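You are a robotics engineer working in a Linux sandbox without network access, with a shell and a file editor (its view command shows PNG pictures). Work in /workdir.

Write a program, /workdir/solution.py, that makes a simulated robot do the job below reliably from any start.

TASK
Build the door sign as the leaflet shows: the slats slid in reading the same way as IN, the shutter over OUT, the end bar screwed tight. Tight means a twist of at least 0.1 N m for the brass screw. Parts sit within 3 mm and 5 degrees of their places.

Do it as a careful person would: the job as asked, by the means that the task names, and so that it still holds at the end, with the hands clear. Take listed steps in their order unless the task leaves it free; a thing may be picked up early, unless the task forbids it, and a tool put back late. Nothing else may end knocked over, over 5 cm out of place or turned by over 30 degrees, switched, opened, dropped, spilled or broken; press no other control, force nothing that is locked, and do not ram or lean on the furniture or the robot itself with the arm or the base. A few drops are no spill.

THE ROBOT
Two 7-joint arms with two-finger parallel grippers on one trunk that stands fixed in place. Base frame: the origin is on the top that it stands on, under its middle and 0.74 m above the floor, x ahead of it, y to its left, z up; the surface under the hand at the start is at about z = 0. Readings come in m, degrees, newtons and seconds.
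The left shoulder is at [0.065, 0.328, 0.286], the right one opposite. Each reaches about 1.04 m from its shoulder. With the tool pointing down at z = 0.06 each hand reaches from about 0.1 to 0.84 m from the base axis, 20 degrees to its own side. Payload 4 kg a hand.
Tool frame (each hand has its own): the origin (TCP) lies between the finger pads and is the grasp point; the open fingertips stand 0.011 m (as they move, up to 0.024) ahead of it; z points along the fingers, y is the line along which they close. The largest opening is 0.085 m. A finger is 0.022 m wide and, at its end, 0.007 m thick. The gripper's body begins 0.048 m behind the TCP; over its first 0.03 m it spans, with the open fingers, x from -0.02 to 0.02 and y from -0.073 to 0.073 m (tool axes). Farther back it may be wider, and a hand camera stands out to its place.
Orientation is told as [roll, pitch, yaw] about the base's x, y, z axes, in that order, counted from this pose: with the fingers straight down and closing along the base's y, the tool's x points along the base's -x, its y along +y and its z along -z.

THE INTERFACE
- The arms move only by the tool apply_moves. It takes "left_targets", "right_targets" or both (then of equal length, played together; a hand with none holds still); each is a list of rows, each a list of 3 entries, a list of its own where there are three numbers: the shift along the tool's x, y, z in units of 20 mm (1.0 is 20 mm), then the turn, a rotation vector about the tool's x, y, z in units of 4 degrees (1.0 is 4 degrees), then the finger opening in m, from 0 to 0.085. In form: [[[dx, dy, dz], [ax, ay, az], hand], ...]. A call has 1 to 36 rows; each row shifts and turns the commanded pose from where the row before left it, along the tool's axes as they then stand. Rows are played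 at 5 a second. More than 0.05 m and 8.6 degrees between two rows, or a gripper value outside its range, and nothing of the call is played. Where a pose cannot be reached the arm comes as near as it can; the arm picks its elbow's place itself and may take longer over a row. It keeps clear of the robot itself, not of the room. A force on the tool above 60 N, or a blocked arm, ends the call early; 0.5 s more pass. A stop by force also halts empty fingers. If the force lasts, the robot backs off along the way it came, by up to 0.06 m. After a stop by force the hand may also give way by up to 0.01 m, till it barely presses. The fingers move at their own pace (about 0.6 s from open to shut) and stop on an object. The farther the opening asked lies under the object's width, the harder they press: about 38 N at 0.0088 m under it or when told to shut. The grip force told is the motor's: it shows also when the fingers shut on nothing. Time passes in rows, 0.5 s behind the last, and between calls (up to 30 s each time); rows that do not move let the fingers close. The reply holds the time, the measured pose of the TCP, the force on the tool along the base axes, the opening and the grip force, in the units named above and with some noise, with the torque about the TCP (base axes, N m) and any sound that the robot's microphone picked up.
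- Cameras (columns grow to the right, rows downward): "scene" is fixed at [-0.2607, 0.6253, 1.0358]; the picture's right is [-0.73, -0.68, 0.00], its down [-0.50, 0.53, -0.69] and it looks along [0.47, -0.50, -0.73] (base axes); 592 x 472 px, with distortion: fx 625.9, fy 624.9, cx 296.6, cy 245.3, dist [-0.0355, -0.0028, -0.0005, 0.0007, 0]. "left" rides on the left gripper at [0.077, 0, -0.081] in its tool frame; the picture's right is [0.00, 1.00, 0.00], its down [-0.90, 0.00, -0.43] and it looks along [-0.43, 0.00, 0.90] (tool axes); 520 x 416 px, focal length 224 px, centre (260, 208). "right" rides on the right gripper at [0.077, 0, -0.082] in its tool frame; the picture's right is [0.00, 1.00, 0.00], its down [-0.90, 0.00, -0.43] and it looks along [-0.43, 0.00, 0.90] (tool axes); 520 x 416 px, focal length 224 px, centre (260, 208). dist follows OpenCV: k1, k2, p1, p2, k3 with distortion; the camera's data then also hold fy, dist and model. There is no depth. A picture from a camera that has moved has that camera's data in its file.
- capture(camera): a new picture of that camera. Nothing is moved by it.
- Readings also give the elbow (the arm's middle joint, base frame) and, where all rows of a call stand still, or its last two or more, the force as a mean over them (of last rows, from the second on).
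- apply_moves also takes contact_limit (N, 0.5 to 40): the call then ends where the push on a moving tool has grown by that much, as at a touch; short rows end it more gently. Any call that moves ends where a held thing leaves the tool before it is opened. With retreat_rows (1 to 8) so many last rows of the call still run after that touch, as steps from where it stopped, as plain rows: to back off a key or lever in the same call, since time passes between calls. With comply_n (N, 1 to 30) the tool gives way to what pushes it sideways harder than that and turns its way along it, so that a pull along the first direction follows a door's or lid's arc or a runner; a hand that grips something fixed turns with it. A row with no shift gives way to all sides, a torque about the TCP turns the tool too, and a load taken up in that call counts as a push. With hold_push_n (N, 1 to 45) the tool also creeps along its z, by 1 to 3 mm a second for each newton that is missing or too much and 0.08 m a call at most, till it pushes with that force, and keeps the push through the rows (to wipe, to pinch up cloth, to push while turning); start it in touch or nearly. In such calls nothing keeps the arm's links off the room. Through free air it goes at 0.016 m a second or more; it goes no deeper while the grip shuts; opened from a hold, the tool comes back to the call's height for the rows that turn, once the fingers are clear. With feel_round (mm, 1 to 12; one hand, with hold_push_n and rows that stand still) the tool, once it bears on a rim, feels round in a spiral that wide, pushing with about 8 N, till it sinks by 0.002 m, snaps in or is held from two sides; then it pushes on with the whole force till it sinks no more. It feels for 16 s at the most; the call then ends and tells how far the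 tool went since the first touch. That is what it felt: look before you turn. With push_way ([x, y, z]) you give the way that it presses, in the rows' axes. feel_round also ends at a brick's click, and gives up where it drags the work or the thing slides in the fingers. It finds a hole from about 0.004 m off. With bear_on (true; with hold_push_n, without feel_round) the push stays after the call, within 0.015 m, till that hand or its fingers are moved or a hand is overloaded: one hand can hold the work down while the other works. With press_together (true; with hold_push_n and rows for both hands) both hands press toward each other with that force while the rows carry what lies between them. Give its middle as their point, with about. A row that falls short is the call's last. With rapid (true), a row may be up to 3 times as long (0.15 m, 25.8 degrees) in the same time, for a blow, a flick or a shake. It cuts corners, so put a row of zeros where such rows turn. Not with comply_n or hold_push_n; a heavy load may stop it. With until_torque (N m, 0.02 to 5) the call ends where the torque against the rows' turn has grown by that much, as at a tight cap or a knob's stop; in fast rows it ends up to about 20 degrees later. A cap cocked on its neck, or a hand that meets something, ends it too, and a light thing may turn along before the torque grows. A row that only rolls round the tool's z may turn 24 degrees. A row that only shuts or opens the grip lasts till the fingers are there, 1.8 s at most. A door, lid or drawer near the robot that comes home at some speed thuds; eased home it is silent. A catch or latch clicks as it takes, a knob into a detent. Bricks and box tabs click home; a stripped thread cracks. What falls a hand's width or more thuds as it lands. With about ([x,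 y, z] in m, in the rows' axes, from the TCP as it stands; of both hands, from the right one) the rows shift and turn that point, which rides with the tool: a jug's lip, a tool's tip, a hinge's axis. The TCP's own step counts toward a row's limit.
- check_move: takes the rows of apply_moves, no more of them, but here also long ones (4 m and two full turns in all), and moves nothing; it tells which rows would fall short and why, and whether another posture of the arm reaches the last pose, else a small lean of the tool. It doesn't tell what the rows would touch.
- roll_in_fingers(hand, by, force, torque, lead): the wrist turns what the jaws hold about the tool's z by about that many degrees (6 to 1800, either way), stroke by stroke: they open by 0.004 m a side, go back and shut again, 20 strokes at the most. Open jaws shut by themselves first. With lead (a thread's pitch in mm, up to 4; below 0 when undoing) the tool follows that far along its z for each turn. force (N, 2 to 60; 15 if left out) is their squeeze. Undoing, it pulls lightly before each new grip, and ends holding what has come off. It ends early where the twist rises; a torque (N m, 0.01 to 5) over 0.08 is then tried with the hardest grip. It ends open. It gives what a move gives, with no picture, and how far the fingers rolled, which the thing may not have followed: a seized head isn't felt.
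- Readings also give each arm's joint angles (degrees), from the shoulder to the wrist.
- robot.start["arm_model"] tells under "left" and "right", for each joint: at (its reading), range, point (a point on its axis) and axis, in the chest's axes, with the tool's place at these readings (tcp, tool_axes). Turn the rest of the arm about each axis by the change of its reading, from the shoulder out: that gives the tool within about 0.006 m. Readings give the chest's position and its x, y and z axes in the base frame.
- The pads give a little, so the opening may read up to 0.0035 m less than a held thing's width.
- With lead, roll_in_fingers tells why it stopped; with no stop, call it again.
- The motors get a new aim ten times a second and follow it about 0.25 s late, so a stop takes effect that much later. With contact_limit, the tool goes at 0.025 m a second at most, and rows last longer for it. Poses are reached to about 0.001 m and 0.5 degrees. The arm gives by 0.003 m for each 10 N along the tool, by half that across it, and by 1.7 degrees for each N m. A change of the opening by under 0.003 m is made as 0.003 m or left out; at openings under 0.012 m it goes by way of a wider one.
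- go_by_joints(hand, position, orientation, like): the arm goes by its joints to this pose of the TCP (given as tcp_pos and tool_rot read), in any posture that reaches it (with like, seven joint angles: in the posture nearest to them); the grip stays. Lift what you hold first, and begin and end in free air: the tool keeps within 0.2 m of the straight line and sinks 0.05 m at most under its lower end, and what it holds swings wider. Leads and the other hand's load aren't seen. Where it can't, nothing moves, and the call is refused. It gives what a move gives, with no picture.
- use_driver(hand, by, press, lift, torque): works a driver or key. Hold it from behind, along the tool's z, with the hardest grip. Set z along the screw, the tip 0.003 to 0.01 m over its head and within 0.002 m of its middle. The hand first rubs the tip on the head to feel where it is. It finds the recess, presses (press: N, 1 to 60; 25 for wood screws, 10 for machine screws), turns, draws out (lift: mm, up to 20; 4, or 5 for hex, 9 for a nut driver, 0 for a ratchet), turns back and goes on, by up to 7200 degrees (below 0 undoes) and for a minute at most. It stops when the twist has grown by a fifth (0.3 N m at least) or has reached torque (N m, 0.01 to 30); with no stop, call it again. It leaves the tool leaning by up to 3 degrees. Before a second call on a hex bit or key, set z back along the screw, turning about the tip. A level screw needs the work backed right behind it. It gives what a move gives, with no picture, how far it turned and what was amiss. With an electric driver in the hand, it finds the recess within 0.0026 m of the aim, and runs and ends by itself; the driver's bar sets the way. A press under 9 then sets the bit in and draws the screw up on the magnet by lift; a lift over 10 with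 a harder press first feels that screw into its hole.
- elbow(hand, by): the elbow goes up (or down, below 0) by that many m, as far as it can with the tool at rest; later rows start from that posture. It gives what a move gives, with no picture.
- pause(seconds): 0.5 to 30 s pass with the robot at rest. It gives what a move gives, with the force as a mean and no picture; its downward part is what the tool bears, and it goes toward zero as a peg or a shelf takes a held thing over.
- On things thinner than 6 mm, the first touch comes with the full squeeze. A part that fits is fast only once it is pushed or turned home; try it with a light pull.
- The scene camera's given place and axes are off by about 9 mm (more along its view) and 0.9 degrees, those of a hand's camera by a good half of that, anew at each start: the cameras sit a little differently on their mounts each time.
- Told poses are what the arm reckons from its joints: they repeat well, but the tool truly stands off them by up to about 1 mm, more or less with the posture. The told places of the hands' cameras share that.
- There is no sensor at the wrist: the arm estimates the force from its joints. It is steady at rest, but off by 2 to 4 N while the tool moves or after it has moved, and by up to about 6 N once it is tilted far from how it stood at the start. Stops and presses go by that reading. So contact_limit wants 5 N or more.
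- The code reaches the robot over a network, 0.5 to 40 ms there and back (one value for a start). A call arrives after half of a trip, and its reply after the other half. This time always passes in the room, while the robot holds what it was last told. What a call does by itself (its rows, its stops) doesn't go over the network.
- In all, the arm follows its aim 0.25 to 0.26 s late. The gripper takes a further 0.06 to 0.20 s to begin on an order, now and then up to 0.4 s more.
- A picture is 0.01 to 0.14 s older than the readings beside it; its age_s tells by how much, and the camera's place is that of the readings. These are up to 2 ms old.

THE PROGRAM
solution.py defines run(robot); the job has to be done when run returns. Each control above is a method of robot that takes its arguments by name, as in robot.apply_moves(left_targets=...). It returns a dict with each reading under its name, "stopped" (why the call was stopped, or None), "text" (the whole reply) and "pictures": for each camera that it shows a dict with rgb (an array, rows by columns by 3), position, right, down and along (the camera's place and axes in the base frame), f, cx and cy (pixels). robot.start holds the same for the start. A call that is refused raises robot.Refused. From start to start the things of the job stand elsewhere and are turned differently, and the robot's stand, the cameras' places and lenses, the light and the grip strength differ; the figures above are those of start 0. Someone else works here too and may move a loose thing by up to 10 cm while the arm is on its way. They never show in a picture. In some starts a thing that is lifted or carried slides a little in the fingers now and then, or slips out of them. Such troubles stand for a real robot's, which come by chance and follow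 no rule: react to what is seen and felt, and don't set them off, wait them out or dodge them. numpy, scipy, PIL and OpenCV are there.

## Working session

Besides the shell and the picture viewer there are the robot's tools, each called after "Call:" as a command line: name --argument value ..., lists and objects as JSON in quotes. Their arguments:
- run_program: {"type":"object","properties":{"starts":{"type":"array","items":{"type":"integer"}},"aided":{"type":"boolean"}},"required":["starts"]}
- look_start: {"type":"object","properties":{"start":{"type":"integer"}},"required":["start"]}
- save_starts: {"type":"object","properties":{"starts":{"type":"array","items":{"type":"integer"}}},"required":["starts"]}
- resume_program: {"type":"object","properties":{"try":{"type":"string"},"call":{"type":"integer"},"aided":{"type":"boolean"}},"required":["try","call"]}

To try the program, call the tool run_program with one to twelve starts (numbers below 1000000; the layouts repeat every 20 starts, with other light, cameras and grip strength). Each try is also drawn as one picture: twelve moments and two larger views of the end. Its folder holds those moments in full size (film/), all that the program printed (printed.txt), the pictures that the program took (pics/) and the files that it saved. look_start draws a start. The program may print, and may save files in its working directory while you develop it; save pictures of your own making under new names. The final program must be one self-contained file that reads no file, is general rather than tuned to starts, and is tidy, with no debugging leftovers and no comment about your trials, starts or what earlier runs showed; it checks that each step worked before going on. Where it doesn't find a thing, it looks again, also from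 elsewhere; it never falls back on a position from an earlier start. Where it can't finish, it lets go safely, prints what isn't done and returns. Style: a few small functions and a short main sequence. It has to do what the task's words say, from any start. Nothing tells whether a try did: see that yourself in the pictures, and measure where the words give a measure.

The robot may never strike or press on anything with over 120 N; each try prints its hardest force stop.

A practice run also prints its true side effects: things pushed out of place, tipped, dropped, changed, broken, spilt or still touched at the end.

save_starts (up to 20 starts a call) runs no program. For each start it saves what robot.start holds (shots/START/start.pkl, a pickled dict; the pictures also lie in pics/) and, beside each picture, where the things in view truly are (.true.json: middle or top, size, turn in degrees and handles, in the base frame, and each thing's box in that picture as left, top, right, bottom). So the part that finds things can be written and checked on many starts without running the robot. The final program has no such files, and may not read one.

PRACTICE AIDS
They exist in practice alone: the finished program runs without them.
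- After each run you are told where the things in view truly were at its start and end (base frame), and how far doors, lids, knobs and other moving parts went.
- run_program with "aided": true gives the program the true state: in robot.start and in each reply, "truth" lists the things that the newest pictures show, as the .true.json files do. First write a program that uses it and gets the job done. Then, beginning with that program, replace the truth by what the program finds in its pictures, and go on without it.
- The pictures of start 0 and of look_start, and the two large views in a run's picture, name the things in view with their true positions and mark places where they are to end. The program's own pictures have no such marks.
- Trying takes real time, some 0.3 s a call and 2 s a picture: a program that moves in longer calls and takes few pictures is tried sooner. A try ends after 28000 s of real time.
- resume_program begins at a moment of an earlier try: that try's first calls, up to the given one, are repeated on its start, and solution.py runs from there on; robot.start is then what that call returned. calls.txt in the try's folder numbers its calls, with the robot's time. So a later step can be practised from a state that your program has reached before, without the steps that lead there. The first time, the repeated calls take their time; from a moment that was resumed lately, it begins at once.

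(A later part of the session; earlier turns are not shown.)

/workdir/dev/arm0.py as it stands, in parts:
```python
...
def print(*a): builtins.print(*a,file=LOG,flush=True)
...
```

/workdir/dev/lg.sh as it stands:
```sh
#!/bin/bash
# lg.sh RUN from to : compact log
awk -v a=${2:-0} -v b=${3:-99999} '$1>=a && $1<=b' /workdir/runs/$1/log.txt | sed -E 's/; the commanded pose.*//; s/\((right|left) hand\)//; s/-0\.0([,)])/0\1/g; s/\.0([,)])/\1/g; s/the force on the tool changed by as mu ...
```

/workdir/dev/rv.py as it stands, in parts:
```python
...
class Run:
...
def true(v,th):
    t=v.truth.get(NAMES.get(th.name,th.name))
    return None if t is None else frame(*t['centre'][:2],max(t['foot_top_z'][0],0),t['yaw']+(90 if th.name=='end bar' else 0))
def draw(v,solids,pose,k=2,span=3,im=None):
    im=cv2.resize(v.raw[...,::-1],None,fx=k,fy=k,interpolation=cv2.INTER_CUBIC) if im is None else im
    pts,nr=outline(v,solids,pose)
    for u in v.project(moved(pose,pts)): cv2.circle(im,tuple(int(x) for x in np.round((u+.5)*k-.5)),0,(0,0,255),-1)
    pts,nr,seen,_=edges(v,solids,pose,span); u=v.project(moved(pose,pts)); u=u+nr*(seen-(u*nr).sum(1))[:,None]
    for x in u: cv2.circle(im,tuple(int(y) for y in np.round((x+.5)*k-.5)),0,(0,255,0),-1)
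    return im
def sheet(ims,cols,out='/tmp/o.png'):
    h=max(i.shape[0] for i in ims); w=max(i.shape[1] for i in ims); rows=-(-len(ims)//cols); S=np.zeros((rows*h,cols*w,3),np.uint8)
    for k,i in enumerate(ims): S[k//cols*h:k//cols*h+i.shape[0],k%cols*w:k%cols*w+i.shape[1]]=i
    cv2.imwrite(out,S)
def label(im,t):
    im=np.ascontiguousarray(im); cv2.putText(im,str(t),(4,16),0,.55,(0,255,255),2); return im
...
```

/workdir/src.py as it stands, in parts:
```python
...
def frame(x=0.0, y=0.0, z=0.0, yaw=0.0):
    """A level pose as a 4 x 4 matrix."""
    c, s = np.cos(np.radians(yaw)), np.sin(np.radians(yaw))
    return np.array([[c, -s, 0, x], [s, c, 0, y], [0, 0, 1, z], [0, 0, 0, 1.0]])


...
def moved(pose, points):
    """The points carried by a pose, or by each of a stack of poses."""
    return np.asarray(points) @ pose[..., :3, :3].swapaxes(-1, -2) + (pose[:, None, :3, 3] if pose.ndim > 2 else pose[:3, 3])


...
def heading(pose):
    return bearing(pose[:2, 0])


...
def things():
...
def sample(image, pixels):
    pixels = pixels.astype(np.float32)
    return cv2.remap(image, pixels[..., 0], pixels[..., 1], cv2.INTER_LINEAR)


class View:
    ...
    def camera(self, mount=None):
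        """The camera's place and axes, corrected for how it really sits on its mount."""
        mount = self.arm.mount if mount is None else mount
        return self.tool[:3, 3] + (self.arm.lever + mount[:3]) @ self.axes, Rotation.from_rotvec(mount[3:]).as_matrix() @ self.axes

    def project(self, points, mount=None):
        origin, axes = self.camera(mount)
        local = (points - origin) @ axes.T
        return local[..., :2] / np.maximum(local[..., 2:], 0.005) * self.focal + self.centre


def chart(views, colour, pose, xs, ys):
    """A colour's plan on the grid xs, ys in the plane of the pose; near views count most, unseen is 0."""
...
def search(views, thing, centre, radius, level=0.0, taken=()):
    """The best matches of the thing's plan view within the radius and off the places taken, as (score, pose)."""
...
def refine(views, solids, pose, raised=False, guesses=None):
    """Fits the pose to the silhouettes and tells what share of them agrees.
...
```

```bash
cd /workdir; dev/lg.sh 023_start11 30 400 | head -130
```

```text
33 69 locate [v24] board [0.241, 0.132] 0.15 0.05 OK (242,128.6,0,-103.5) true(-2.6,0.4,12,-0.5)
33 69 locate [v26] board [0.242, 0.129] 0.15 0.05 OK (244,128.9,0,-103.4) true(-1.8,-1.5,12,-0.6)
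33 69 locate [v28] board [0.244, 0.129] 0.15 0.05 OK (239.6,129.2,0,-103.5) true(-2.5,2.9,12,-0.5)
33 69 locate [v31] board [0.24, 0.129] 0.15 0.05 OK (247,130.2,0,-102.9) true(0.1,-4.1,12,-1.1)
33 69 locate [v33] board [0.247, 0.13] 0.15 0.05 OK (245.1,132.9,0,-103.2) true(2.3,-1.6,12,-0.8)
33 69 calibrate -> [5] [-1.377, -5.043, 4.832, 10.351, -0.69, -2.345](244,130.6,0,-103.6) true(-0.2,-1.1,12,-0.4)
33 69 calibrate R
49 108 locate [v40] board [0.244, 0.131] 0.15 0.05 OK (240.2,133.8,0,-103.8) true(2,3.4,12,-0.2)
49 108 locate [v42] board [0.24, 0.134] 0.15 0.05 OK (241.4,130.6,0,-103.6) true(-0.8,1.5,12,-0.4)
49 108 locate [v44] board [0.241, 0.131] 0.15 0.05 OK (240.9,127.4,0,-103.6) true(-3.9,1.2,12,-0.4)
49 108 locate [v47] board [0.241, 0.127] 0.15 0.05 OK (242,129.2,0,-103.1) true(-2,0.5,12,-0.9)
49 108 locate [v49] board [0.242, 0.129] 0.15 0.05 OK (245.4,132.3,0,-103.5) true(1.8,-2,12,-0.5)
49 108 calibrate -> [5] [-1.71, 0.904, 5.6, -6.02, -5.863, -5.572](243.2,131.2,0,-103.7) true(0.3,-0.2,12,-0.3)
49 108 locate [16] name slat [0.243, 0.131] 0.55 0.1 OK (462.1,129.5,0,-86.1) true(0.5,-0.1,6,0.1)
49 108 locate [16] hours slat [0.243, 0.131] 0.55 0.1 OK (373.4,164.7,0,-98.5) true(-0.2,-0.5,6,-0.5)
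49 108 locate [16] end bar [0.243, 0.131] 0.55 0.1 OK (334.6,-226.6,0,55.1) true(-0.2,-0.6,8,179.9)
49 108 locate [16] shutter [0.243, 0.131] 0.55 0.1 OK (307.3,-108.1,0,98) true(0.1,0.3,11,-180)
49 108 locate [16] screw [0.243, 0.131] 0.55 0.1 OK (525.5,-171.4,0,-52.6) true(17.6,0.2,4,118.6)
49 108 clear_lane 
49 108 start_in_track name slat 0.03575 0.0008
49 108 fetch name slat [(145.3,35.8,16.8,0)]
49 108 pick R name slat (0,0,28,180)
51 130 locate [v51] name slat [0.462, 0.13] 0.13 OK (461.8,130.1,0,-86.2) true(1.1,0.1,6,0.2)
51 130 confirm v51 name slat OK s0.86 (461.9,130.1,0,-86.1) true(1.1,0.1,6,0.1)
53 132 confirm v53 name slat OK s0.92 (461.8,130,0,-86.1) true(1.1,0.2,6,0.1)
56 135 confirm v56 name slat OK s0.93 (461.2,129.6,0,-86.2) true(0.6,-0.3,6,0.2)
56 135 pick OK 
56 135 carry R (240,-33,16.8,-103.7)
56 135 route [[0, -8, 0, 0, 0.0],True]
58 142 carry OK 
59 142 confirm v59 board OK s0.82 (243.2,130.8,0,-103.8) true(-0.1,-0.2,12,-0.2)
59 142 steady R v59 OK [[0, 0.89], [0, 1.0], [0, 0.99], [0, 1.0], [0, 0.96]] true(0.9,-0.4,5.8,-0.4) tilt 0
59 142 fetch -> [R,(145.3,35.8,16.8,0)] 
63 147 follow [v63] OK s0.89 (242.8,131.4,0,-103.8) true(0.3,0.2,12,-0.2)
63 147 steady R v63 OK [[-0.25, 0.91], [0, 1.0], [0, 0.99], [0, 1.0], [0, 0.96]] true(0.9,0.1,5.9,-0.4) tilt 0
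65 150 start_in_track OK 
65 150 push_home name slat 0.03575 0.1892
78 186 follow [v78] OK s0.99 (243.5,131.4,0,-103.4) true(-0.4,-0.6,12,-0.6)
78 186 inspect 0.0593 0.03575 -> v78 na(-21.3,35.9,22,0) ho(-63.5,118.2,6,5)
78 186 push_home -> 0.0015 
78 186 start_in_track hours slat 0 0.0008
78 186 fetch hours slat [(145.3,0,16.8,0)]
78 186 pick L hours slat (0,0,28,0)
80 191 locate [v80] hours slat [0.373, 0.165] 0.13 OK (373.1,163.9,0,-98.4) true(-1.1,-0.3,6,-0.6)
80 191 confirm v80 hours slat OK s0.83 (373.1,163.9,0,-98.4) true(-1.1,-0.3,6,-0.6)
82 192 confirm v82 hours slat OK s0.78 (373.4,164,0,-98.3) true(-1,-0.6,6,-0.7)
85 195 confirm v85 hours slat OK s0.84 (372.9,164,0,-98.1) true(-0.9,-1,6,0.1)
85 195 pick OK 
85 195 carry L (206.2,-24.5,16.8,-103.4)
85 195 route [[0.05, -16, 0, -8.658, 0.0],False]
87 204 carry OK 
88 204 confirm v88 board NO s0.14 (243.5,131.4,0,-103.4) true(-0.4,-0.6,12,-0.6)
88 204 locate [v88] board [0.244, 0.131] 0.13 0.15 NO (243.5,131.4,0,-103.4) true(-0.4,-0.6,12,-0.6)
88 204 put_aside L
88 204 carry L (393.5,161.4,0,90)
88 204 route [[0.05, -28, 0, 38.124, 0.0],False]
91 216 carry OK 
91 216 lower L (393.5,161.4,0,90)
93 219 ! l wanted (393.5,162.2,27.7,90) at (392.2,161.7,27.7,90.2) w24.8 stopped in row 6 : TOUCH
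97 224 follow [v97] OK s0.80 (243.3,131.5,0,-103.4) true(-0.4,-0.4,12,-0.6)
97 224 inspect 0.07 0 -> v97 na(-21.3,35.9,22,0) ho(-63.9,136.6,6,-166)
97 224 clear_lane 
97 224 pick L hours slat (0,0,28,0)
99 227 locate [v99] hours slat [0.394, 0.161] 0.13 OK (392.3,160.7,0,90.4) true(0.3,1.3,6,-0.4)
99 227 confirm v99 hours slat OK s0.75 (392.3,160.7,0,90.4) true(0.3,1.3,6,-0.4)
101 228 confirm v101 hours slat OK s0.80 (392.1,160.5,0,90.3) true(0.5,1.1,6,-0.3)
104 231 confirm v104 hours slat OK s0.92 (391.8,160.6,0,90.6) true(0.4,0.8,6,-0.6)
104 231 pick OK 
104 231 carry L (206.1,-24.4,16.8,-103.4)
104 231 route [[0.05, -28, 0, 38.28, 0.0],False]
107 243 carry OK 
108 243 confirm v108 board NO s0.23 (243.3,131.5,0,-103.4) true(-0.4,-0.4,12,-0.6)
108 243 locate [v108] board [0.243, 0.132] 0.13 0.15 NO (243.3,131.5,0,-103.4) true(-0.4,-0.4,12,-0.6)
108 243 put_aside L
108 243 carry L (393.3,161.5,0,90)
108 243 route [[0.05, -28, 0, 38.132, 0.0],False]
111 255 carry OK 
111 255 lower L (393.3,161.5,0,90)
117 262 follow [v117] OK s0.82 (243.2,131.6,0,-103.4) true(-0.3,-0.3,12,-0.6)
117 262 inspect 0.07 0 -> v117 na(-21.3,35.9,22,0) ho(-66.1,137.1,6,-166)
117 262 clear_lane 
117 262 pick L hours slat (0,0,28,0)
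119 265 locate [v119] hours slat [0.393, 0.162] 0.13 OK (393,162.8,0,90) true(0.2,1,6,0)
119 265 confirm v119 hours slat OK s0.74 (393,162.8,0,90) true(0.2,1,6,0)
121 267 confirm v121 hours slat OK s0.82 (392.9,162.5,0,89.9) true(0.5,0.9,6,0.1)
124 270 confirm v124 hours slat OK s0.86 (392.6,162.4,0,90.2) true(0.6,0.6,6,-0.2)
124 270 pick OK 
124 270 carry L (206.1,-24.3,16.8,-103.4)
124 270 route [[0.05, -28, 0, 38.081, 0.0],False]
126 276 ! l wanted (205.9,-25.3,54,-103.4) at (173,-82.3,53,5.6) w0.0 stopped in row 21 : the held thing left the tool
127 278 find hours slat
134 287 follow [v130,v132,v134] OK s0.78 (243.3,131.7,0,-103.4) true(-0.2,-0.4,12,-0.6)
134 287 locate [v130,v132,v134] hours slat [0.173, -0.082] 0.25 0.25 [0,0.016] OK (189.2,-76.8,0,14.8) true(-1,1.1,6,0.2)
134 287 carry NO 
134 287 pick L hours slat (0,0,28,0)
136 291 locate [v136] hours slat [0.189, -0.077] 0.13 OK (189.6,-75.7,0,14.8) true(-1.6,0.1,6,0.2)
136 291 confirm v136 hours slat OK s0.85 (189.6,-75.7,0,14.8) true(-1.6,0.1,6,0.2)
138 293 confirm v138 hours slat OK s0.81 (189.5,-75.9,0,14.7) true(-1.5,0.3,6,0.3)
141 296 confirm v141 hours slat OK s0.77 (188.6,-75.9,0,15.1) true(-0.4,1,6,-0.1)
141 296 pick OK 
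141 296 carry L (206.1,-24.2,16.8,-103.4)
143 301 carry OK 
144 301 confirm v144 board NO s0.25 (243.3,131.7,0,-103.4) true(-0.2,-0.4,12,-0.6)
144 301 locate [v144] board [0.243, 0.132] 0.13 0.15 NO (243.3,131.7,0,-103.4) true(-0.2,-0.4,12,-0.6)
144 301 put_aside L
144 301 carry L (183.3,-108.3,0,-90)
146 305 carry OK 
146 305 lower L (183.3,-108.3,0,-90)
152 314 follow [v152] OK s0.80 (243.3,131.5,0,-103.4) true(-0.4,-0.4,12,-0.6)
152 314 inspect 0.07 0 -> v152 na(-21.3,35.9,22,0)
152 314 clear_lane 
152 314 pick L hours slat (0,0,28,0)
154 319 locate [v154] hours slat [0.183, -0.108] 0.13 OK (183,-108.6,0,-90) true(-1.6,0,6,0)
154 319 confirm v154 hours slat OK s0.86 (183,-108.6,0,-90) true(-1.6,0,6,0)
156 320 confirm v156 hours slat OK s0.85 (183.1,-108.5,0,-90) true(-1.5,-0.1,6,0)
159 324 confirm v159 hours slat OK s0.90 (182.8,-108.4,0,-90) true(-1.4,-0.8,6,0)
159 324 pick OK 
159 324 carry L (206.2,-24.4,16.8,-103.4)
161 327 carry OK 
162 327 confirm v162 board NO s0.31 (243.3,131.5,0,-103.4) true(-0.4,-0.4,12,-0.6)
162 327 locate [v162] board [0.243, 0.132] 0.13 0.15 NO (243.3,131.5,0,-103.4) true(-0.4,-0.4,12,-0.6)
162 327 put_aside L
162 327 carry L (183.3,-108.5,0,-60)
164 331 carry OK 
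164 331 lower L (183.3,-108.5,0,-60)
170 339 follow [v170] OK s0.80 (243.4,131.6,0,-103.4) true(-0.3,-0.5,12,-0.6)
170 339 inspect 0.07 0 -> v170 na(-21.3,35.9,22,0)
170 339 clear_lane 
170 339 pick L hours slat (0,0,28,0)
172 343 locate [v172] hours slat [0.183, -0.108] 0.13 OK (183.2,-108.7,0,-59.9) true(-2.1,-0.2,6,-0.1)
```

```bash
cd /workdir; python3 - <<'E'
import sys; sys.path.insert(0,'dev')
from rv import *
T=things(); ims=[]
for name,ns in (('023_start3',(71,100)),('023_start11',(88,)),):
    R=Run(name)
    for n in ns:
        v=R[n]; ims.append(label(draw(v,T[0].solids,v.poses['board'],1),n))
sheet(ims,3)
E
dev/lg.sh 023_start8 49 140 | head -70
```

```text
60 127 locate [v51] board [0.217, 0.047] 0.15 0.05 OK (216.2,43.4,0,-41.7) true(-1.8,3.3,12,-0.3)
60 127 locate [v53] board [0.216, 0.043] 0.15 0.05 OK (217.6,46,0,-41.4) true(-1.1,0.4,12,-0.6)
60 127 locate [v55] board [0.218, 0.046] 0.15 0.05 OK (213.7,46.7,0,-41.4) true(2.3,2.5,12,-0.6)
60 127 locate [v58] board [0.214, 0.047] 0.15 0.05 OK (204.8,58.8,0,-41.4) true(16.9,-0.8,12,-0.6)
60 127 locate [v60] board [0.205, 0.059] 0.15 0.05 OK (214.8,46.1,0,-41.2) true(1.1,2.2,12,-0.8)
60 127 calibrate -> [5] [4.472, -2.536, -6.308, 7.047, 14.082, -10.175](216.8,46.7,0,-42.4) true(-0.1,0.4,12,0.4)
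60 127 locate [16] name slat [0.217, 0.047] 0.55 0.1 OK (488.4,54.6,0,86.9) true(0.5,-0.6,6,0.1)
60 127 locate [16] hours slat [0.217, 0.047] 0.55 0.1 OK (430.9,213.1,0,-93.2) true(0.1,0.1,6,0.2)
60 127 locate [16] end bar [0.217, 0.047] 0.55 0.1 OK (325.5,-241.3,0,126.5) true(0.2,-1.9,8,-179.5)
60 127 locate [16] shutter [0.217, 0.047] 0.55 0.1 OK (176.6,-135.8,0,107.1) true(0.3,-1.5,11,-0.1)
60 127 locate [16] screw [0.217, 0.047] 0.55 0.1 OK (393.4,-40.7,0,-13.8) true(-0.1,0.4,4,-63.2)
60 127 clear_lane 
60 127 pick R board (0,0,38.7,0)
62 151 locate [v62] board [0.217, 0.047] 0.13 OK (217.6,45.6,0,-42.2) true(-1.4,0.6,12,0.2)
62 151 confirm v62 board OK s0.78 (217.6,45.6,0,-42.2) true(-1.4,0.6,12,0.2)
64 153 confirm v64 board OK s0.60 (217.4,45.6,0,-42.2) true(-1.2,0.8,12,0.2)
67 157 confirm v67 board OK s0.76 (217.2,45.4,0,-42.1) true(0.2,1,12,0.1)
67 157 pick OK 
72 167 follow [v72] OK s0.79 (203.9,59.5,0,-42.2) true(0.4,-0.4,12,0.2)
72 167 inspect 0 0 -> v72 
72 167 start_in_track name slat 0.03575 0.0008
72 167 fetch name slat [(145.3,35.8,16.8,0)]
72 167 pick R name slat (0,0,28,0)
74 169 locate [v74] name slat [0.488, 0.055] 0.13 OK (488.3,56,0,86.5) true(-1,-0.8,6,0.5)
74 169 confirm v74 name slat OK s0.62 (488.3,56,0,86.5) true(-1,-0.8,6,0.5)
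76 171 confirm v76 name slat OK s0.72 (488.7,56.2,0,86.5) true(-1.2,-0.4,6,0.5)
79 174 confirm v79 name slat OK s0.85 (490.8,56,0,86.4) true(-2.1,0.7,6,0.6)
79 174 pick OK 
79 174 carry R (346.6,-21.8,16.8,-42.2)
81 180 carry OK 
82 180 confirm v82 board NO s0.30 (203.9,59.5,0,-42.2) true(0.4,-0.4,12,0.2)
82 180 locate [v82] board [0.204, 0.06] 0.13 0.15 NO (203.9,59.5,0,-42.2) true(0.4,-0.4,12,0.2)
82 180 put_aside R
82 180 carry R (413.9,59.5,0,150)
82 180 route [[-0.16, 0, 0, 0, 0.0],True]
84 190 carry OK 
84 190 lower R (413.9,59.5,0,150)
86 193 ! r wanted (413.3,59.9,27.8,150) at (415,60,29.6,150.2) w24.8 stopped in row 6 : TOUCH
90 197 follow [v90] OK s0.84 (204,60,0,-42.1) true(0.7,-0.7,12,0.1)
90 197 inspect 0.07 0 -> v90 
90 197 clear_lane 
90 197 pick R name slat (0,0,28,0)
92 203 locate [v92] name slat [0.414, 0.06] 0.13 OK (416,60.2,0,149.8) true(-1.4,0.6,6,0.2)
92 203 confirm v92 name slat OK s0.78 (416.1,60.2,0,149.8) true(-1.4,0.6,6,0.2)
94 204 confirm v94 name slat OK s0.70 (416,59.9,0,150) true(-1.3,0.3,6,0)
97 208 confirm v97 name slat OK s0.89 (415.9,60.2,0,149.3) true(-1.6,0.5,6,0.7)
97 208 pick OK 
97 208 carry R (346.9,-21,16.8,-42.1)
97 208 route [[-0.16, 0, 0, 0, 0.0],True]
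99 217 carry OK 
100 217 confirm v100 board OK s0.86 (205.5,61.6,0,-43.2) true(0.7,-2.9,12,1.2)
100 217 steady R v100 OK [[-0.25, 0.76], [0, 0.98], [0, 0.85], [0, 0.99], [1, 0.85]] true(-1.3,0.7,6,0.2) tilt 0
100 217 fetch -> [R,(145.3,35.8,16.8,0)] 
104 222 follow [v104] OK s0.91 (205.1,61.3,0,-41.7) true(0.1,-0.3,12,0.7)
104 222 steady R v104 OK [[0, 0.73], [0, 0.98], [0, 0.85], [0, 0.99], [0.25, 0.92]] true(-1.1,0.7,5.7,0) tilt 0
106 225 start_in_track OK 
106 225 push_home name slat 0.03575 0.1888
114 242 follow [v114] OK s0.99 (202.7,63.3,0,-41.1) true(1.1,-0.8,12,0.1)
114 242 inspect 0.0593 0.03575 -> v114 na(-20.9,36.2,22,0)
114 242 push_home -> 0.002 
114 242 push_home name slat 0.03575 0.1888
121 262 follow [v121] OK s1.00 (200.3,65.1,0,-40.8) true(1.2,-0.3,12,-0.2)
121 262 inspect 0.0593 0.03575 -> v121 na(-20.9,36.2,22,0)
121 262 push_home -> 0.002 
121 262 push_home name slat 0.03575 0.1888
128 283 follow [v128] OK s1.00 (197.5,67.4,0,-40.3) true(1.3,-0.7,12,0.3)
128 283 inspect 0.0593 0.03575 -> v128 na(-20.2,36.6,22,0)
128 283 push_home -> 0.002 
131 295 END na(-20.2,36.6,22,0)
```

View /tmp/o.png

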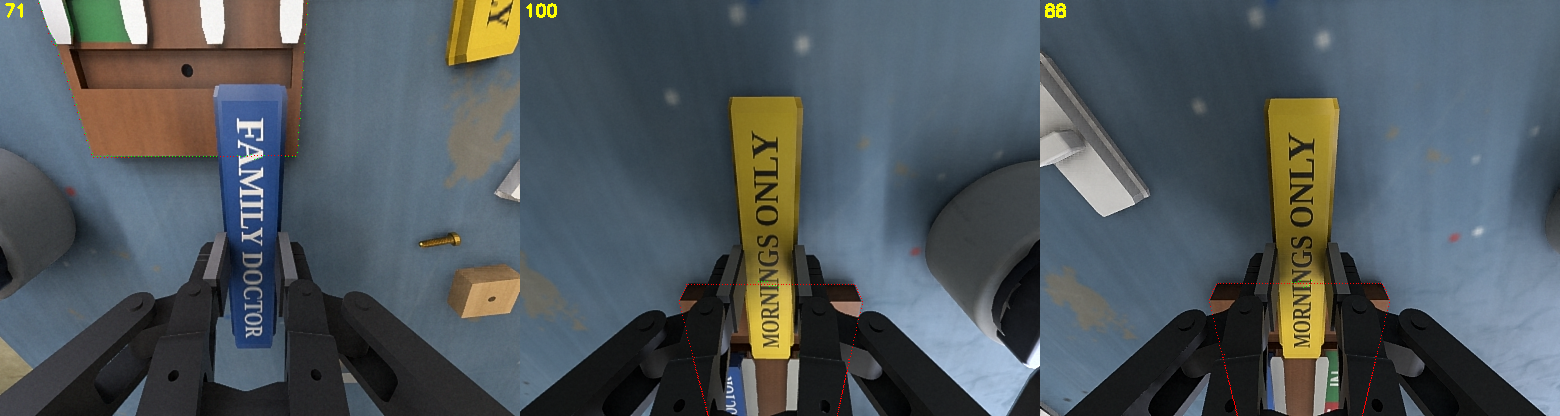

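```bash
cd /workdir; dev/lg.sh 023_start9 49 200 | grep -v "locate \[v" | head -70; ls runs/023_start9; cat runs/023_start9/printed.txt
```

```text
49 108 calibrate -> [5] [0.165, 4.386, -4.022, -1.783, -4.309, 3.275](200,6.3,0,59.5) true(-0.3,-0.2,12,-0.5)
49 108 locate [16] name slat [0.2, 0.006] 0.55 0.1 OK (464.5,141.6,0,104.3) true(0.3,-0.6,6,-0.3)
49 108 locate [16] hours slat [0.2, 0.006] 0.55 0.1 OK (383.1,68,0,-88.8) true(0,-0.1,6,-0.2)
49 108 locate [16] end bar [0.2, 0.006] 0.55 0.1 OK (480.1,-131.6,0,102.3) true(-0.4,0.2,8,-0.3)
49 108 locate [16] shutter [0.2, 0.006] 0.55 0.1 OK (278.4,-306.9,0,117.1) true(-0.8,-1.4,11,-0.1)
49 108 locate [16] screw [0.2, 0.006] 0.55 0.1 OK (442.4,-8.7,0,91.6) true(-0.3,0.1,4,-63.6)
49 108 clear_lane 
49 108 pick L board (0,0,38.7,180)
56 147 confirm v56 board OK s0.85 (199.9,6.2,0,59.5) true(-0.1,-0.2,12,-0.5)
58 149 confirm v58 board OK s0.98 (200.3,6.6,0,59.4) true(-0.7,0,12,-0.4)
61 152 confirm v61 board OK s0.99 (199.3,5.8,0,59.4) true(0.5,-0.5,12,-0.4)
61 152 pick OK 
66 158 follow [v66] OK s0.76 (190.1,-11,0,59.7) true(0.8,0.6,12,-0.7)
66 158 inspect 0 0 -> v66 
66 158 start_in_track name slat 0.03575 0.0008
66 158 fetch name slat [(145.3,35.8,16.8,0)]
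66 158 pick R name slat (0,0,28,0)
73 180 confirm v73 name slat OK s0.80 (464.8,142.2,0,104.3) true(-0.3,-0.1,6,-0.3)
75 181 confirm v75 name slat NO s0.17 (464.8,142.2,0,104.3) true(-63.7,22.2,6,-2.3)
76 183 pick NO 
76 183 pick R name slat (0,0,28,0)
78 184 confirm v78 name slat OK s0.74 (459.1,75.1,0,101.9) true(-0.1,0.1,6,0.1)
78 184 pick NO 
78 184 pick R name slat (0,0,28,0)
80 185 confirm v80 name slat OK s0.78 (458.9,75,0,102) true(0,-0.1,6,0)
82 187 confirm v82 name slat OK s0.85 (459,75,0,101.9) true(0,0,6,0.1)
85 190 confirm v85 name slat OK s0.72 (458.7,75.3,0,101.8) true(-0.3,-0.2,6,0.2)
85 190 pick OK 
85 190 carry R (240.2,145.5,16.8,59.7)
85 190 route [[0, 0, 0, 0, 0.0],True]
87 195 carry OK 
88 195 confirm v88 board OK s0.64 (185.2,-3,0,54.6) true(-2.9,-8,12,4.4)
88 195 steady R v88 OK [[0.25, 0.76], [0, 0.99], [0, 0.95], [0, 0.99], [0, 0.87]] true(-0.4,-0.4,6.1,0.4) tilt 0
88 195 fetch -> [R,(145.3,35.8,16.8,0)] 
92 200 follow [v92] OK s0.83 (185,-11.1,0,61.2) true(-0.8,-0.5,12,-0.2)
92 200 steady R v92 OK [[0.5, 0.75], [0, 0.99], [0, 0.96], [0, 0.99], [0, 0.89]] true(-0.6,0.1,5.7,-0.1) tilt 0
94 203 start_in_track OK 
94 203 push_home name slat 0.03575 0.2004
102 218 follow [v102] NO s0.25 (185,-11.1,0,61.2) true(-136,-20.2,12,4.8)
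102 218 find board
111 238 follow [v111] OK s0.96 (137,-140.3,0,66.4) true(0.3,0.2,12,-0.4)
111 238 inspect 0.0593 0.03575 -> v111 na(119.5,29.1,22,-6)
111 238 push_home -> -0.006 
111 238 push_home name slat 0.03575 0.2004
123 274 follow [v123] OK s0.60 (121.6,-180.8,0,64.2) true(-0.1,-11.6,12,-0.2)
125 275 follow [v125] OK s0.66 (123.5,-180.8,0,64.1) true(-1,-9.9,12,-0.1)
125 275 inspect 0.0593 0.03575 -> v125 na(23.6,36,22,-1)
125 275 push_home -> 0.0445 
125 275 push_home name slat 0.03575 0.2004
132 288 follow [v132] OK s0.67 (107.8,-212.5,0,64.2) true(34.3,-10.3,12,-0.2)
134 289 follow [v134] OK s0.85 (115.4,-218.1,0,64) true(36.1,-0.8,12,0)
134 289 inspect 0.0593 0.03575 -> v134 na(-19.8,36,22,0)
134 289 push_home -> 0.0385 
137 301 END na(-19.8,36,22,0)
calls.txt
film
film.png
log.txt
pics
printed.txt
solution.py
views.pkl
Stopped: the name slat is not slid home. Not done: slide in the name slat, slide in the hours slat, slide the shutter over OUT, set the end bar, put in the screw, tighten the screw
```

```bash
cd /workdir; python3 - <<'E'
import sys; sys.path.insert(0,'dev')
from rv import *
T=things(); ims=[]
for name,ns in (('023_start8',(114,128)),('023_start3',(90,)),('023_start11',(78,))):
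    R=Run(name)
    for n in ns:
        v=R[n]; B=v.poses['board']
        xs=np.arange(0.03,0.09,0.00015); ys=np.arange(0.06,0.01,-0.00015)
        g=moved(B@frame(z=0.016+0.007),np.stack([*np.meshgrid(xs,ys),np.zeros((len(ys),len(xs)))],-1))
        im=sample(v.raw[...,::-1].copy(),v.project(g)); c=int((0.0593-0.03)/0.00015); im[:40,c]=(0,0,255); im[-40:,c]=(0,0,255)
        ims.append(label(im,n)); print(moved(np.linalg.inv(B),v.camera()[0])*1e3)
sheet(ims,4)
E
```

```text
[ 53.8  40.4 208.7]
[ 52.4  41.7 209.1]
[ 63.4  41.  197.7]
[ 58.   34.  199.6]
```

View /tmp/o.png

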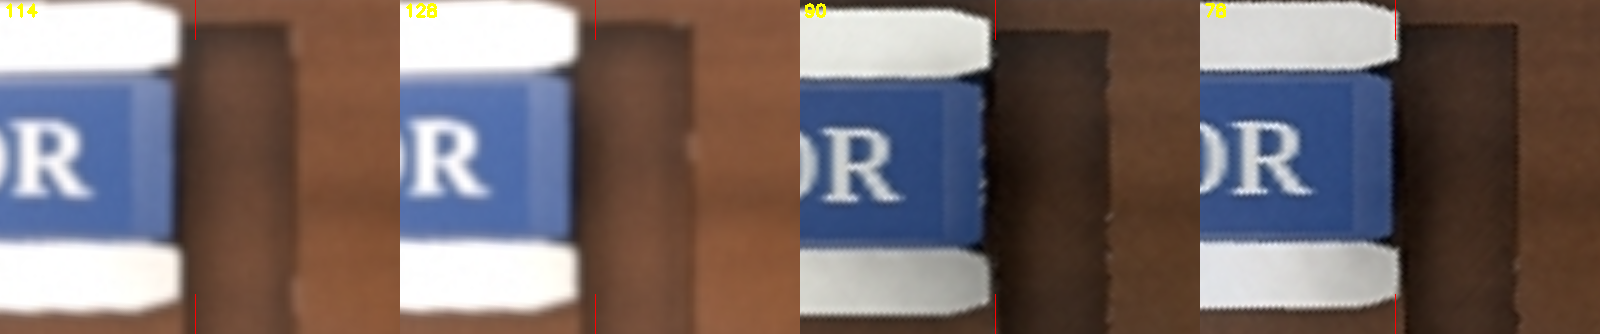

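```bash
cd /workdir; python3 - <<'E'
import sys; sys.path.insert(0,'dev')
from rv import *
T=things(); ims=[]
for name,ns in (('023_start9',(88,92,102,123,134)),('023_start8',(100,))):
    R=Run(name)
    for n in ns:
        v=R[n]; ims.append(label(draw(v,T[0].solids,true(v,T[0]),1),n))
sheet(ims,3)
E
```

```text
(no output)
```

View /tmp/o.png

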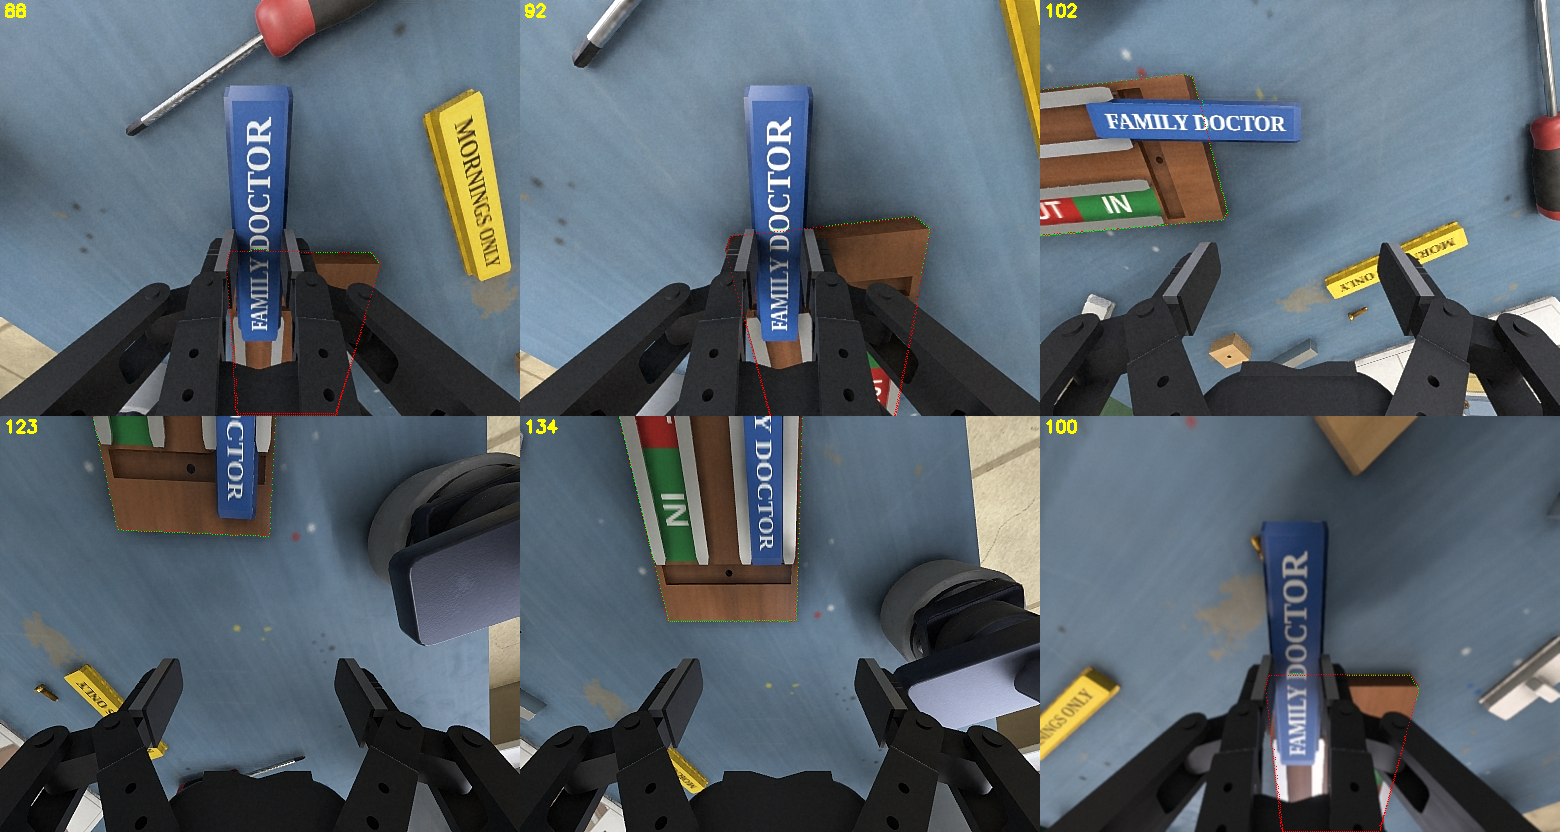

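```bash
cd /workdir; dev/lg.sh 023_start15 49 90 | head -24; python3 - <<'E'
import sys; sys.path.insert(0,'dev')
from rv import *
T=things(); ims=[]
R=Run('023_start15')
ns=[n for n in R.index if n>50][:3]
for n in ns:
    v=R[n]; ims.append(label(draw(v,T[1].solids,true(v,T[1]),1),n))
for n in ns:
    v=R[n]; ims.append(np.dstack([v.colours['blue'],v.colours['plain'],v.clear*0]).__mul__(255).astype(np.uint8))
sheet(ims,3)
E
```

```text
49 106 locate [v40] board [0.224, 0.078] 0.15 0.05 OK (224.2,75.9,0,8.1) true(0.1,2.1,12,-0.1)
49 106 locate [v42] board [0.224, 0.076] 0.15 0.05 OK (223.8,81.6,0,8.4) true(-0.3,-3.6,12,-0.4)
49 106 locate [v44] board [0.224, 0.082] 0.15 0.05 OK (225.8,77.1,0,8.4) true(-1.6,1.2,12,-0.4)
49 106 locate [v47] board [0.226, 0.077] 0.15 0.05 OK (219.5,77.4,0,8.2) true(4.6,0,12,-0.2)
49 106 locate [v49] board [0.219, 0.077] 0.15 0.05 OK (225.1,77.4,0,8.5) true(-1,0.7,12,-0.5)
49 106 calibrate -> [5] [-4.077, 0.849, -2.183, -6.752, -3.208, -4.395](223.8,79,0,8.1) true(0.1,-1,12,-0.1)
49 106 locate [16] name slat [0.224, 0.079] 0.55 0.1 OK (478.8,155.3,0,-92.4) true(0.4,-0.8,6,0.4)
49 106 locate [16] hours slat [0.224, 0.079] 0.55 0.1 OK (411.1,179,0,-85.3) true(0,-1.1,6,0.3)
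49 106 locate [16] end bar [0.224, 0.079] 0.55 0.1 OK (243.2,-206.4,0,115) true(0.5,-2.2,8,0)
49 106 locate [16] shutter [0.224, 0.079] 0.55 0.1 OK (199.9,-54.4,0,170) true(-0.2,0.5,11,0)
49 106 locate [16] screw [0.224, 0.079] 0.55 0.1 OK (313.2,-55.9,0,70.7) true(0.5,0,4,0.3)
49 106 clear_lane 
49 106 start_in_track name slat 0.03575 0.0008
49 106 fetch name slat [(145.3,35.8,16.8,0)]
49 106 pick L name slat (0,0,28,0)
56 145 locate [v56] name slat [0.479, 0.155] 0.13 NO (478.8,155.3,0,-92.4) true(0.4,-0.8,6,0.4)
56 145 find name slat
56 145 route [[-0.05, 0, 0, 0, 0.0],False]
63 156 follow [v59,v61,v63] OK s0.99 (224.3,78.3,0,8) true(-0.3,-0.3,12,0)
63 156 locate [v59,v61,v63] name slat [0.479, 0.155] 0.25 0.25 [0,0.016] OK (479.4,154.6,0,-93.3) true(-0.3,-1.4,6,1.3)
63 156 pick NO 
63 156 pick L name slat (0,0,28,0)
63 156 route [[-0.05, 0, 0, 0, 0.0],False]
65 164 locate [v65] name slat [0.479, 0.155] 0.13 NO (479.4,154.6,0,-93.3) true(-0.3,-1.4,6,1.3)
```

View /tmp/o.png

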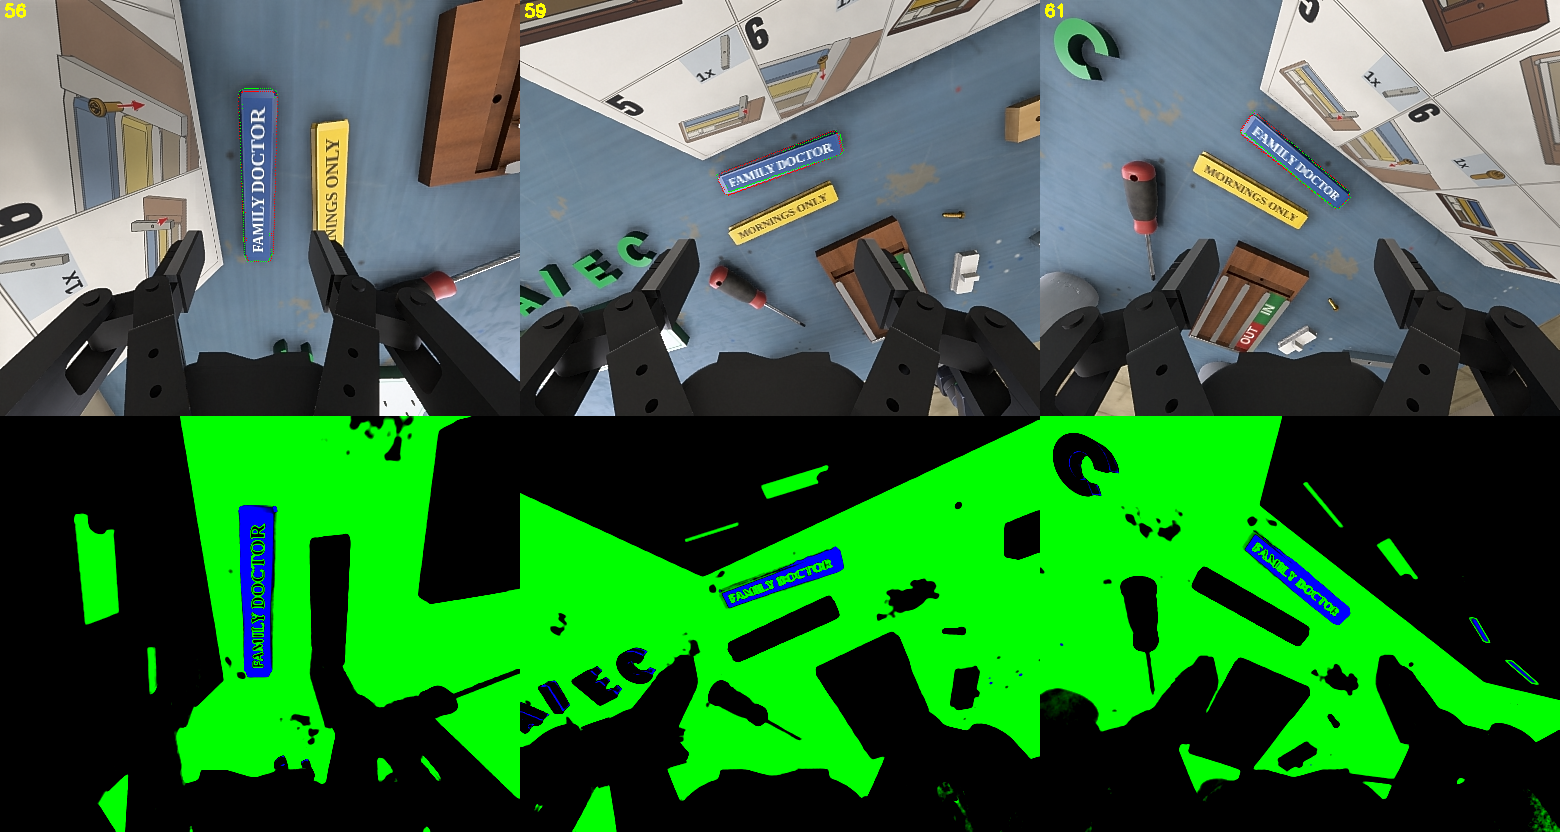

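```bash
cd /workdir; python3 - <<'E'
import sys; sys.path.insert(0,'dev')
from rv import *
T=things(); ims=[]
R=Run('023_start15'); v=R[56]; th=T[1]
P=true(v,th)
for sc,r in search([v],th,P[:2,3],0.13)[:1]:
    p,s=refine([v],th.solids,r); print(sc,s,(np.linalg.inv(P)@p)[:3,3]*1e3,heading(np.linalg.inv(P)@p))
im=draw(v,th.solids,p,6,2); ims.append(im[80*6:180*6,225*6:295*6]); ims.append(cv2.resize(v.raw[80:180,225:295,::-1],None,fx=6,fy=6,interpolation=cv2.INTER_NEAREST))
print(v.raw[150,236:250]); print(v.raw[150,268:284])
R2=Run('023_start3'); v=R2[63]; p,s=refine([v],th.solids,true(v,th)); im=draw(v,th.solids,p,6,2); ims.append(im[80*6:180*6,225*6:295*6])
sheet(ims,3)
E
```

```text
0.82210946 0.4143646408839779 [3.1 2.7 0. ] 179.1848211012594
[[ 61  73  83]
 [ 60  72  82]
 [ 61  72  82]
 [ 64  75  88]
 [ 29  40  59]
 [ 27  40  65]
 [ 39  55  90]
 [ 86 107 152]
 [ 73  98 149]
 [ 63  90 146]
 [ 63  90 148]
 [ 62  90 149]
 [ 63  92 150]
 [ 63  91 147]]
[[ 65  94 151]
 [ 65  92 149]
 [ 64  90 144]
 [ 91 112 161]
 [100 117 158]
 [ 80  92 126]
 [ 85  95 124]
 [ 89 100 124]
 [ 76  89 107]
 [ 77  91 106]
 [ 75  91 105]
 [ 77  92 106]
 [ 79  94 109]
 [ 82  98 113]
 [ 85 102 118]
 [ 86 103 119]]
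```

View /tmp/o.png

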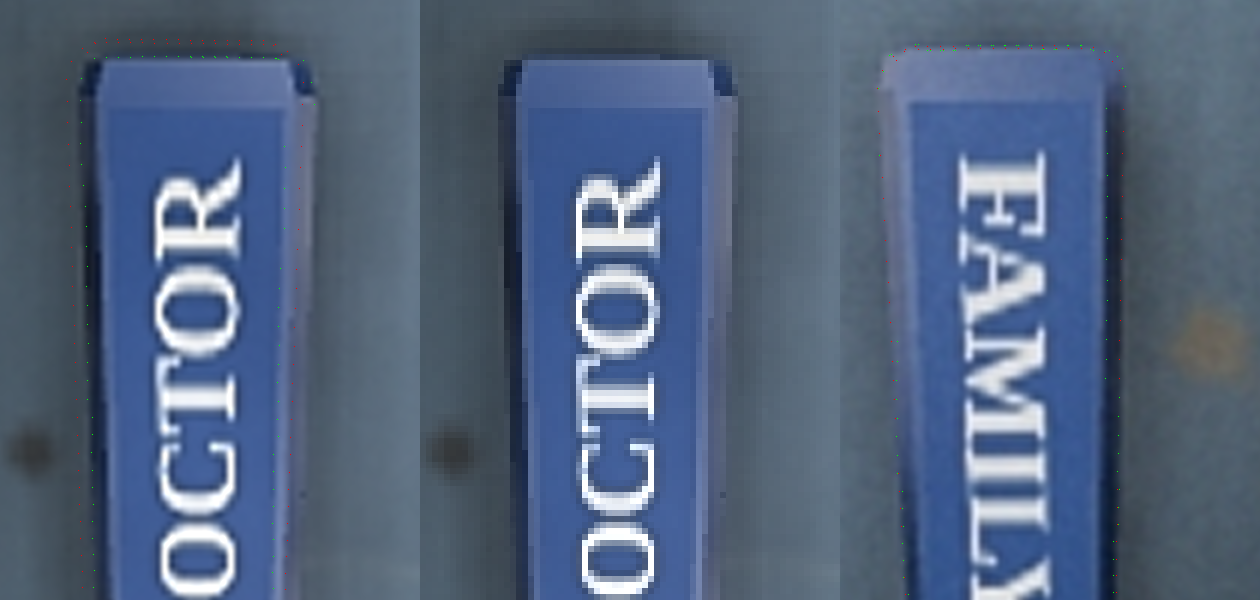

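```bash
cd /workdir; cat > /tmp/t1.py <<'E'
import sys; sys.path.insert(0,'dev')
from rv import *
def read(views, slat, pose):
    letters = cv2.resize(np.pad(np.float32([list(row) for row in slat.text]),((1,1),(0,0))), (272, 36))
    fits = []
    for turned in (pose, pose @ frame(yaw=180)):
        ink = chart(views, "light", turned @ frame(z=slat.top), np.arange(-147.5, 148) / 2000, np.arange(25.5, -26, -1) / 2000)
        ink = (cv2.GaussianBlur(ink, (0, 0), 1.5) - cv2.blur(ink, (41, 105))) * (1 if slat.colour == "blue" else -1)
        _, match, _, (column, row) = cv2.minMaxLoc(cv2.matchTemplate(ink, letters, cv2.TM_CCOEFF_NORMED))
        fits.append((turned @ frame((column - 12) / 2000, (8 - row) / 2000), match))
    return fits
T=things(); out={}
import glob,os
for d in sorted(glob.glob('runs/02[23]_*')):
    R=Run(os.path.basename(d)); cnt=0
    for n in R.index:
        if n<50: continue
        v=R[n]
        for th in T[1:3]:
            P=true(v,th)
            if P is None or np.linalg.norm((P-v.tool)[:2,3])>0.01 or P[2,3]>0.001 or cnt>14: continue
            cnt+=1
            p,s=refine([v],th.solids,P)
            (a,m),(b,m2)=read([v],th,p); e=(np.linalg.inv(P)@a)[:2,3]*1e3
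            wrong=max(max(x[1] for x in read([v],th,P@frame(dx))) for dx in (-.06,.07,.02))
            kind='grip' if v.tool[2,3]<.035 else 'low' if v.tool[2,3]<.07 else 'high'
            out.setdefault((th.name,kind),[]).append((m,m2,wrong,*e,s))
np.set_printoptions(precision=2)
for k,a in sorted(out.items()):
    a=np.array(a); print(k,len(a),'min',a.min(0),'med',np.median(a,0),'max',a.max(0))
E
python3 /tmp/t1.py
```

```text
('hours slat', 'grip') 26 min [ 0.47  0.45  0.41 -4.68 -2.77  0.41] med [ 0.75  0.46  0.44 -0.6  -0.25  0.87] max [0.83 0.52 0.56 5.93 2.25 0.96]
('hours slat', 'high') 31 min [ 0.62  0.42  0.44 -6.69 -2.59  0.63] med [ 0.88  0.53  0.5  -0.58 -0.29  0.83] max [0.94 0.61 0.57 1.48 2.15 0.96]
('hours slat', 'low') 12 min [ 0.57  0.33  0.43 -5.49 -1.09  0.47] med [ 0.87  0.52  0.49 -0.96 -0.42  0.85] max [0.88 0.52 0.53 0.45 1.57 0.97]
('name slat', 'grip') 6 min [ 0.83  0.51  0.45 -0.2  -0.66  0.71] med [0.85 0.52 0.48 0.41 0.11 0.87] max [0.87 0.57 0.51 1.56 0.46 0.94]
('name slat', 'high') 22 min [ 0.9   0.54  0.52 -0.61 -0.2   0.29] med [0.94 0.58 0.58 0.64 0.86 0.62] max [0.95 0.62 0.6  0.99 1.32 0.86]
('name slat', 'low') 6 min [ 0.92  0.55  0.53 -0.55 -0.28  0.7 ] med [ 0.93  0.57  0.55  0.38 -0.03  0.86] max [0.94 0.6  0.58 1.23 0.42 0.93]
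```

```bash
cd /workdir; sed -i 's/            out.setdefault/            if m<.72: print(d,n,th.name,kind,round(m,2),e,round(s,2))\n            out.setdefault/' /tmp/t1.py; python3 /tmp/t1.py | head -20
```

```text
runs/022_start0 78 hours slat low 0.57 [-5.5 -0.8] 0.47
runs/022_start0 80 hours slat high 0.69 [-6.  -0.4] 0.63
runs/022_start11 56 hours slat high 0.64 [-1.1  0.6] 0.83
runs/022_start11 61 hours slat grip 0.52 [2.9 1.5] 0.7
runs/022_start11 71 hours slat grip 0.55 [3.8 1.7] 0.95
runs/022_start11 78 hours slat high 0.63 [-0.3  0.7] 0.83
runs/022_start17 55 hours slat high 0.62 [1.2 2.1] 0.78
runs/022_start17 60 hours slat grip 0.5 [5.9 2. ] 0.59
runs/022_start17 67 hours slat high 0.62 [1.5 1.1] 0.77
runs/022_start17 72 hours slat grip 0.47 [4.8 2.3] 0.45
runs/022_start17 79 hours slat high 0.62 [1.1 1.5] 0.86
runs/022_start5 61 hours slat grip 0.56 [ 3.5 -2.6] 0.93
runs/022_start5 68 hours slat high 0.71 [ 1.2 -2.2] 0.77
runs/022_start5 73 hours slat grip 0.57 [ 2.  -2.8] 0.96
runs/022_start5 80 hours slat high 0.72 [ 1.3 -2.6] 0.75
runs/022_start7 51 hours slat grip 0.53 [ 1.8 -0.7] 0.87
runs/022_start7 63 hours slat grip 0.54 [ 1.5 -1.2] 0.93
runs/022_start7 75 hours slat grip 0.54 [ 2.1 -1.1] 0.86
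runs/022_start8 51 hours slat grip 0.55 [-0.6 -1.5] 0.87
runs/022_start8 63 hours slat grip 0.53 [-1.2 -1.5] 0.87
```

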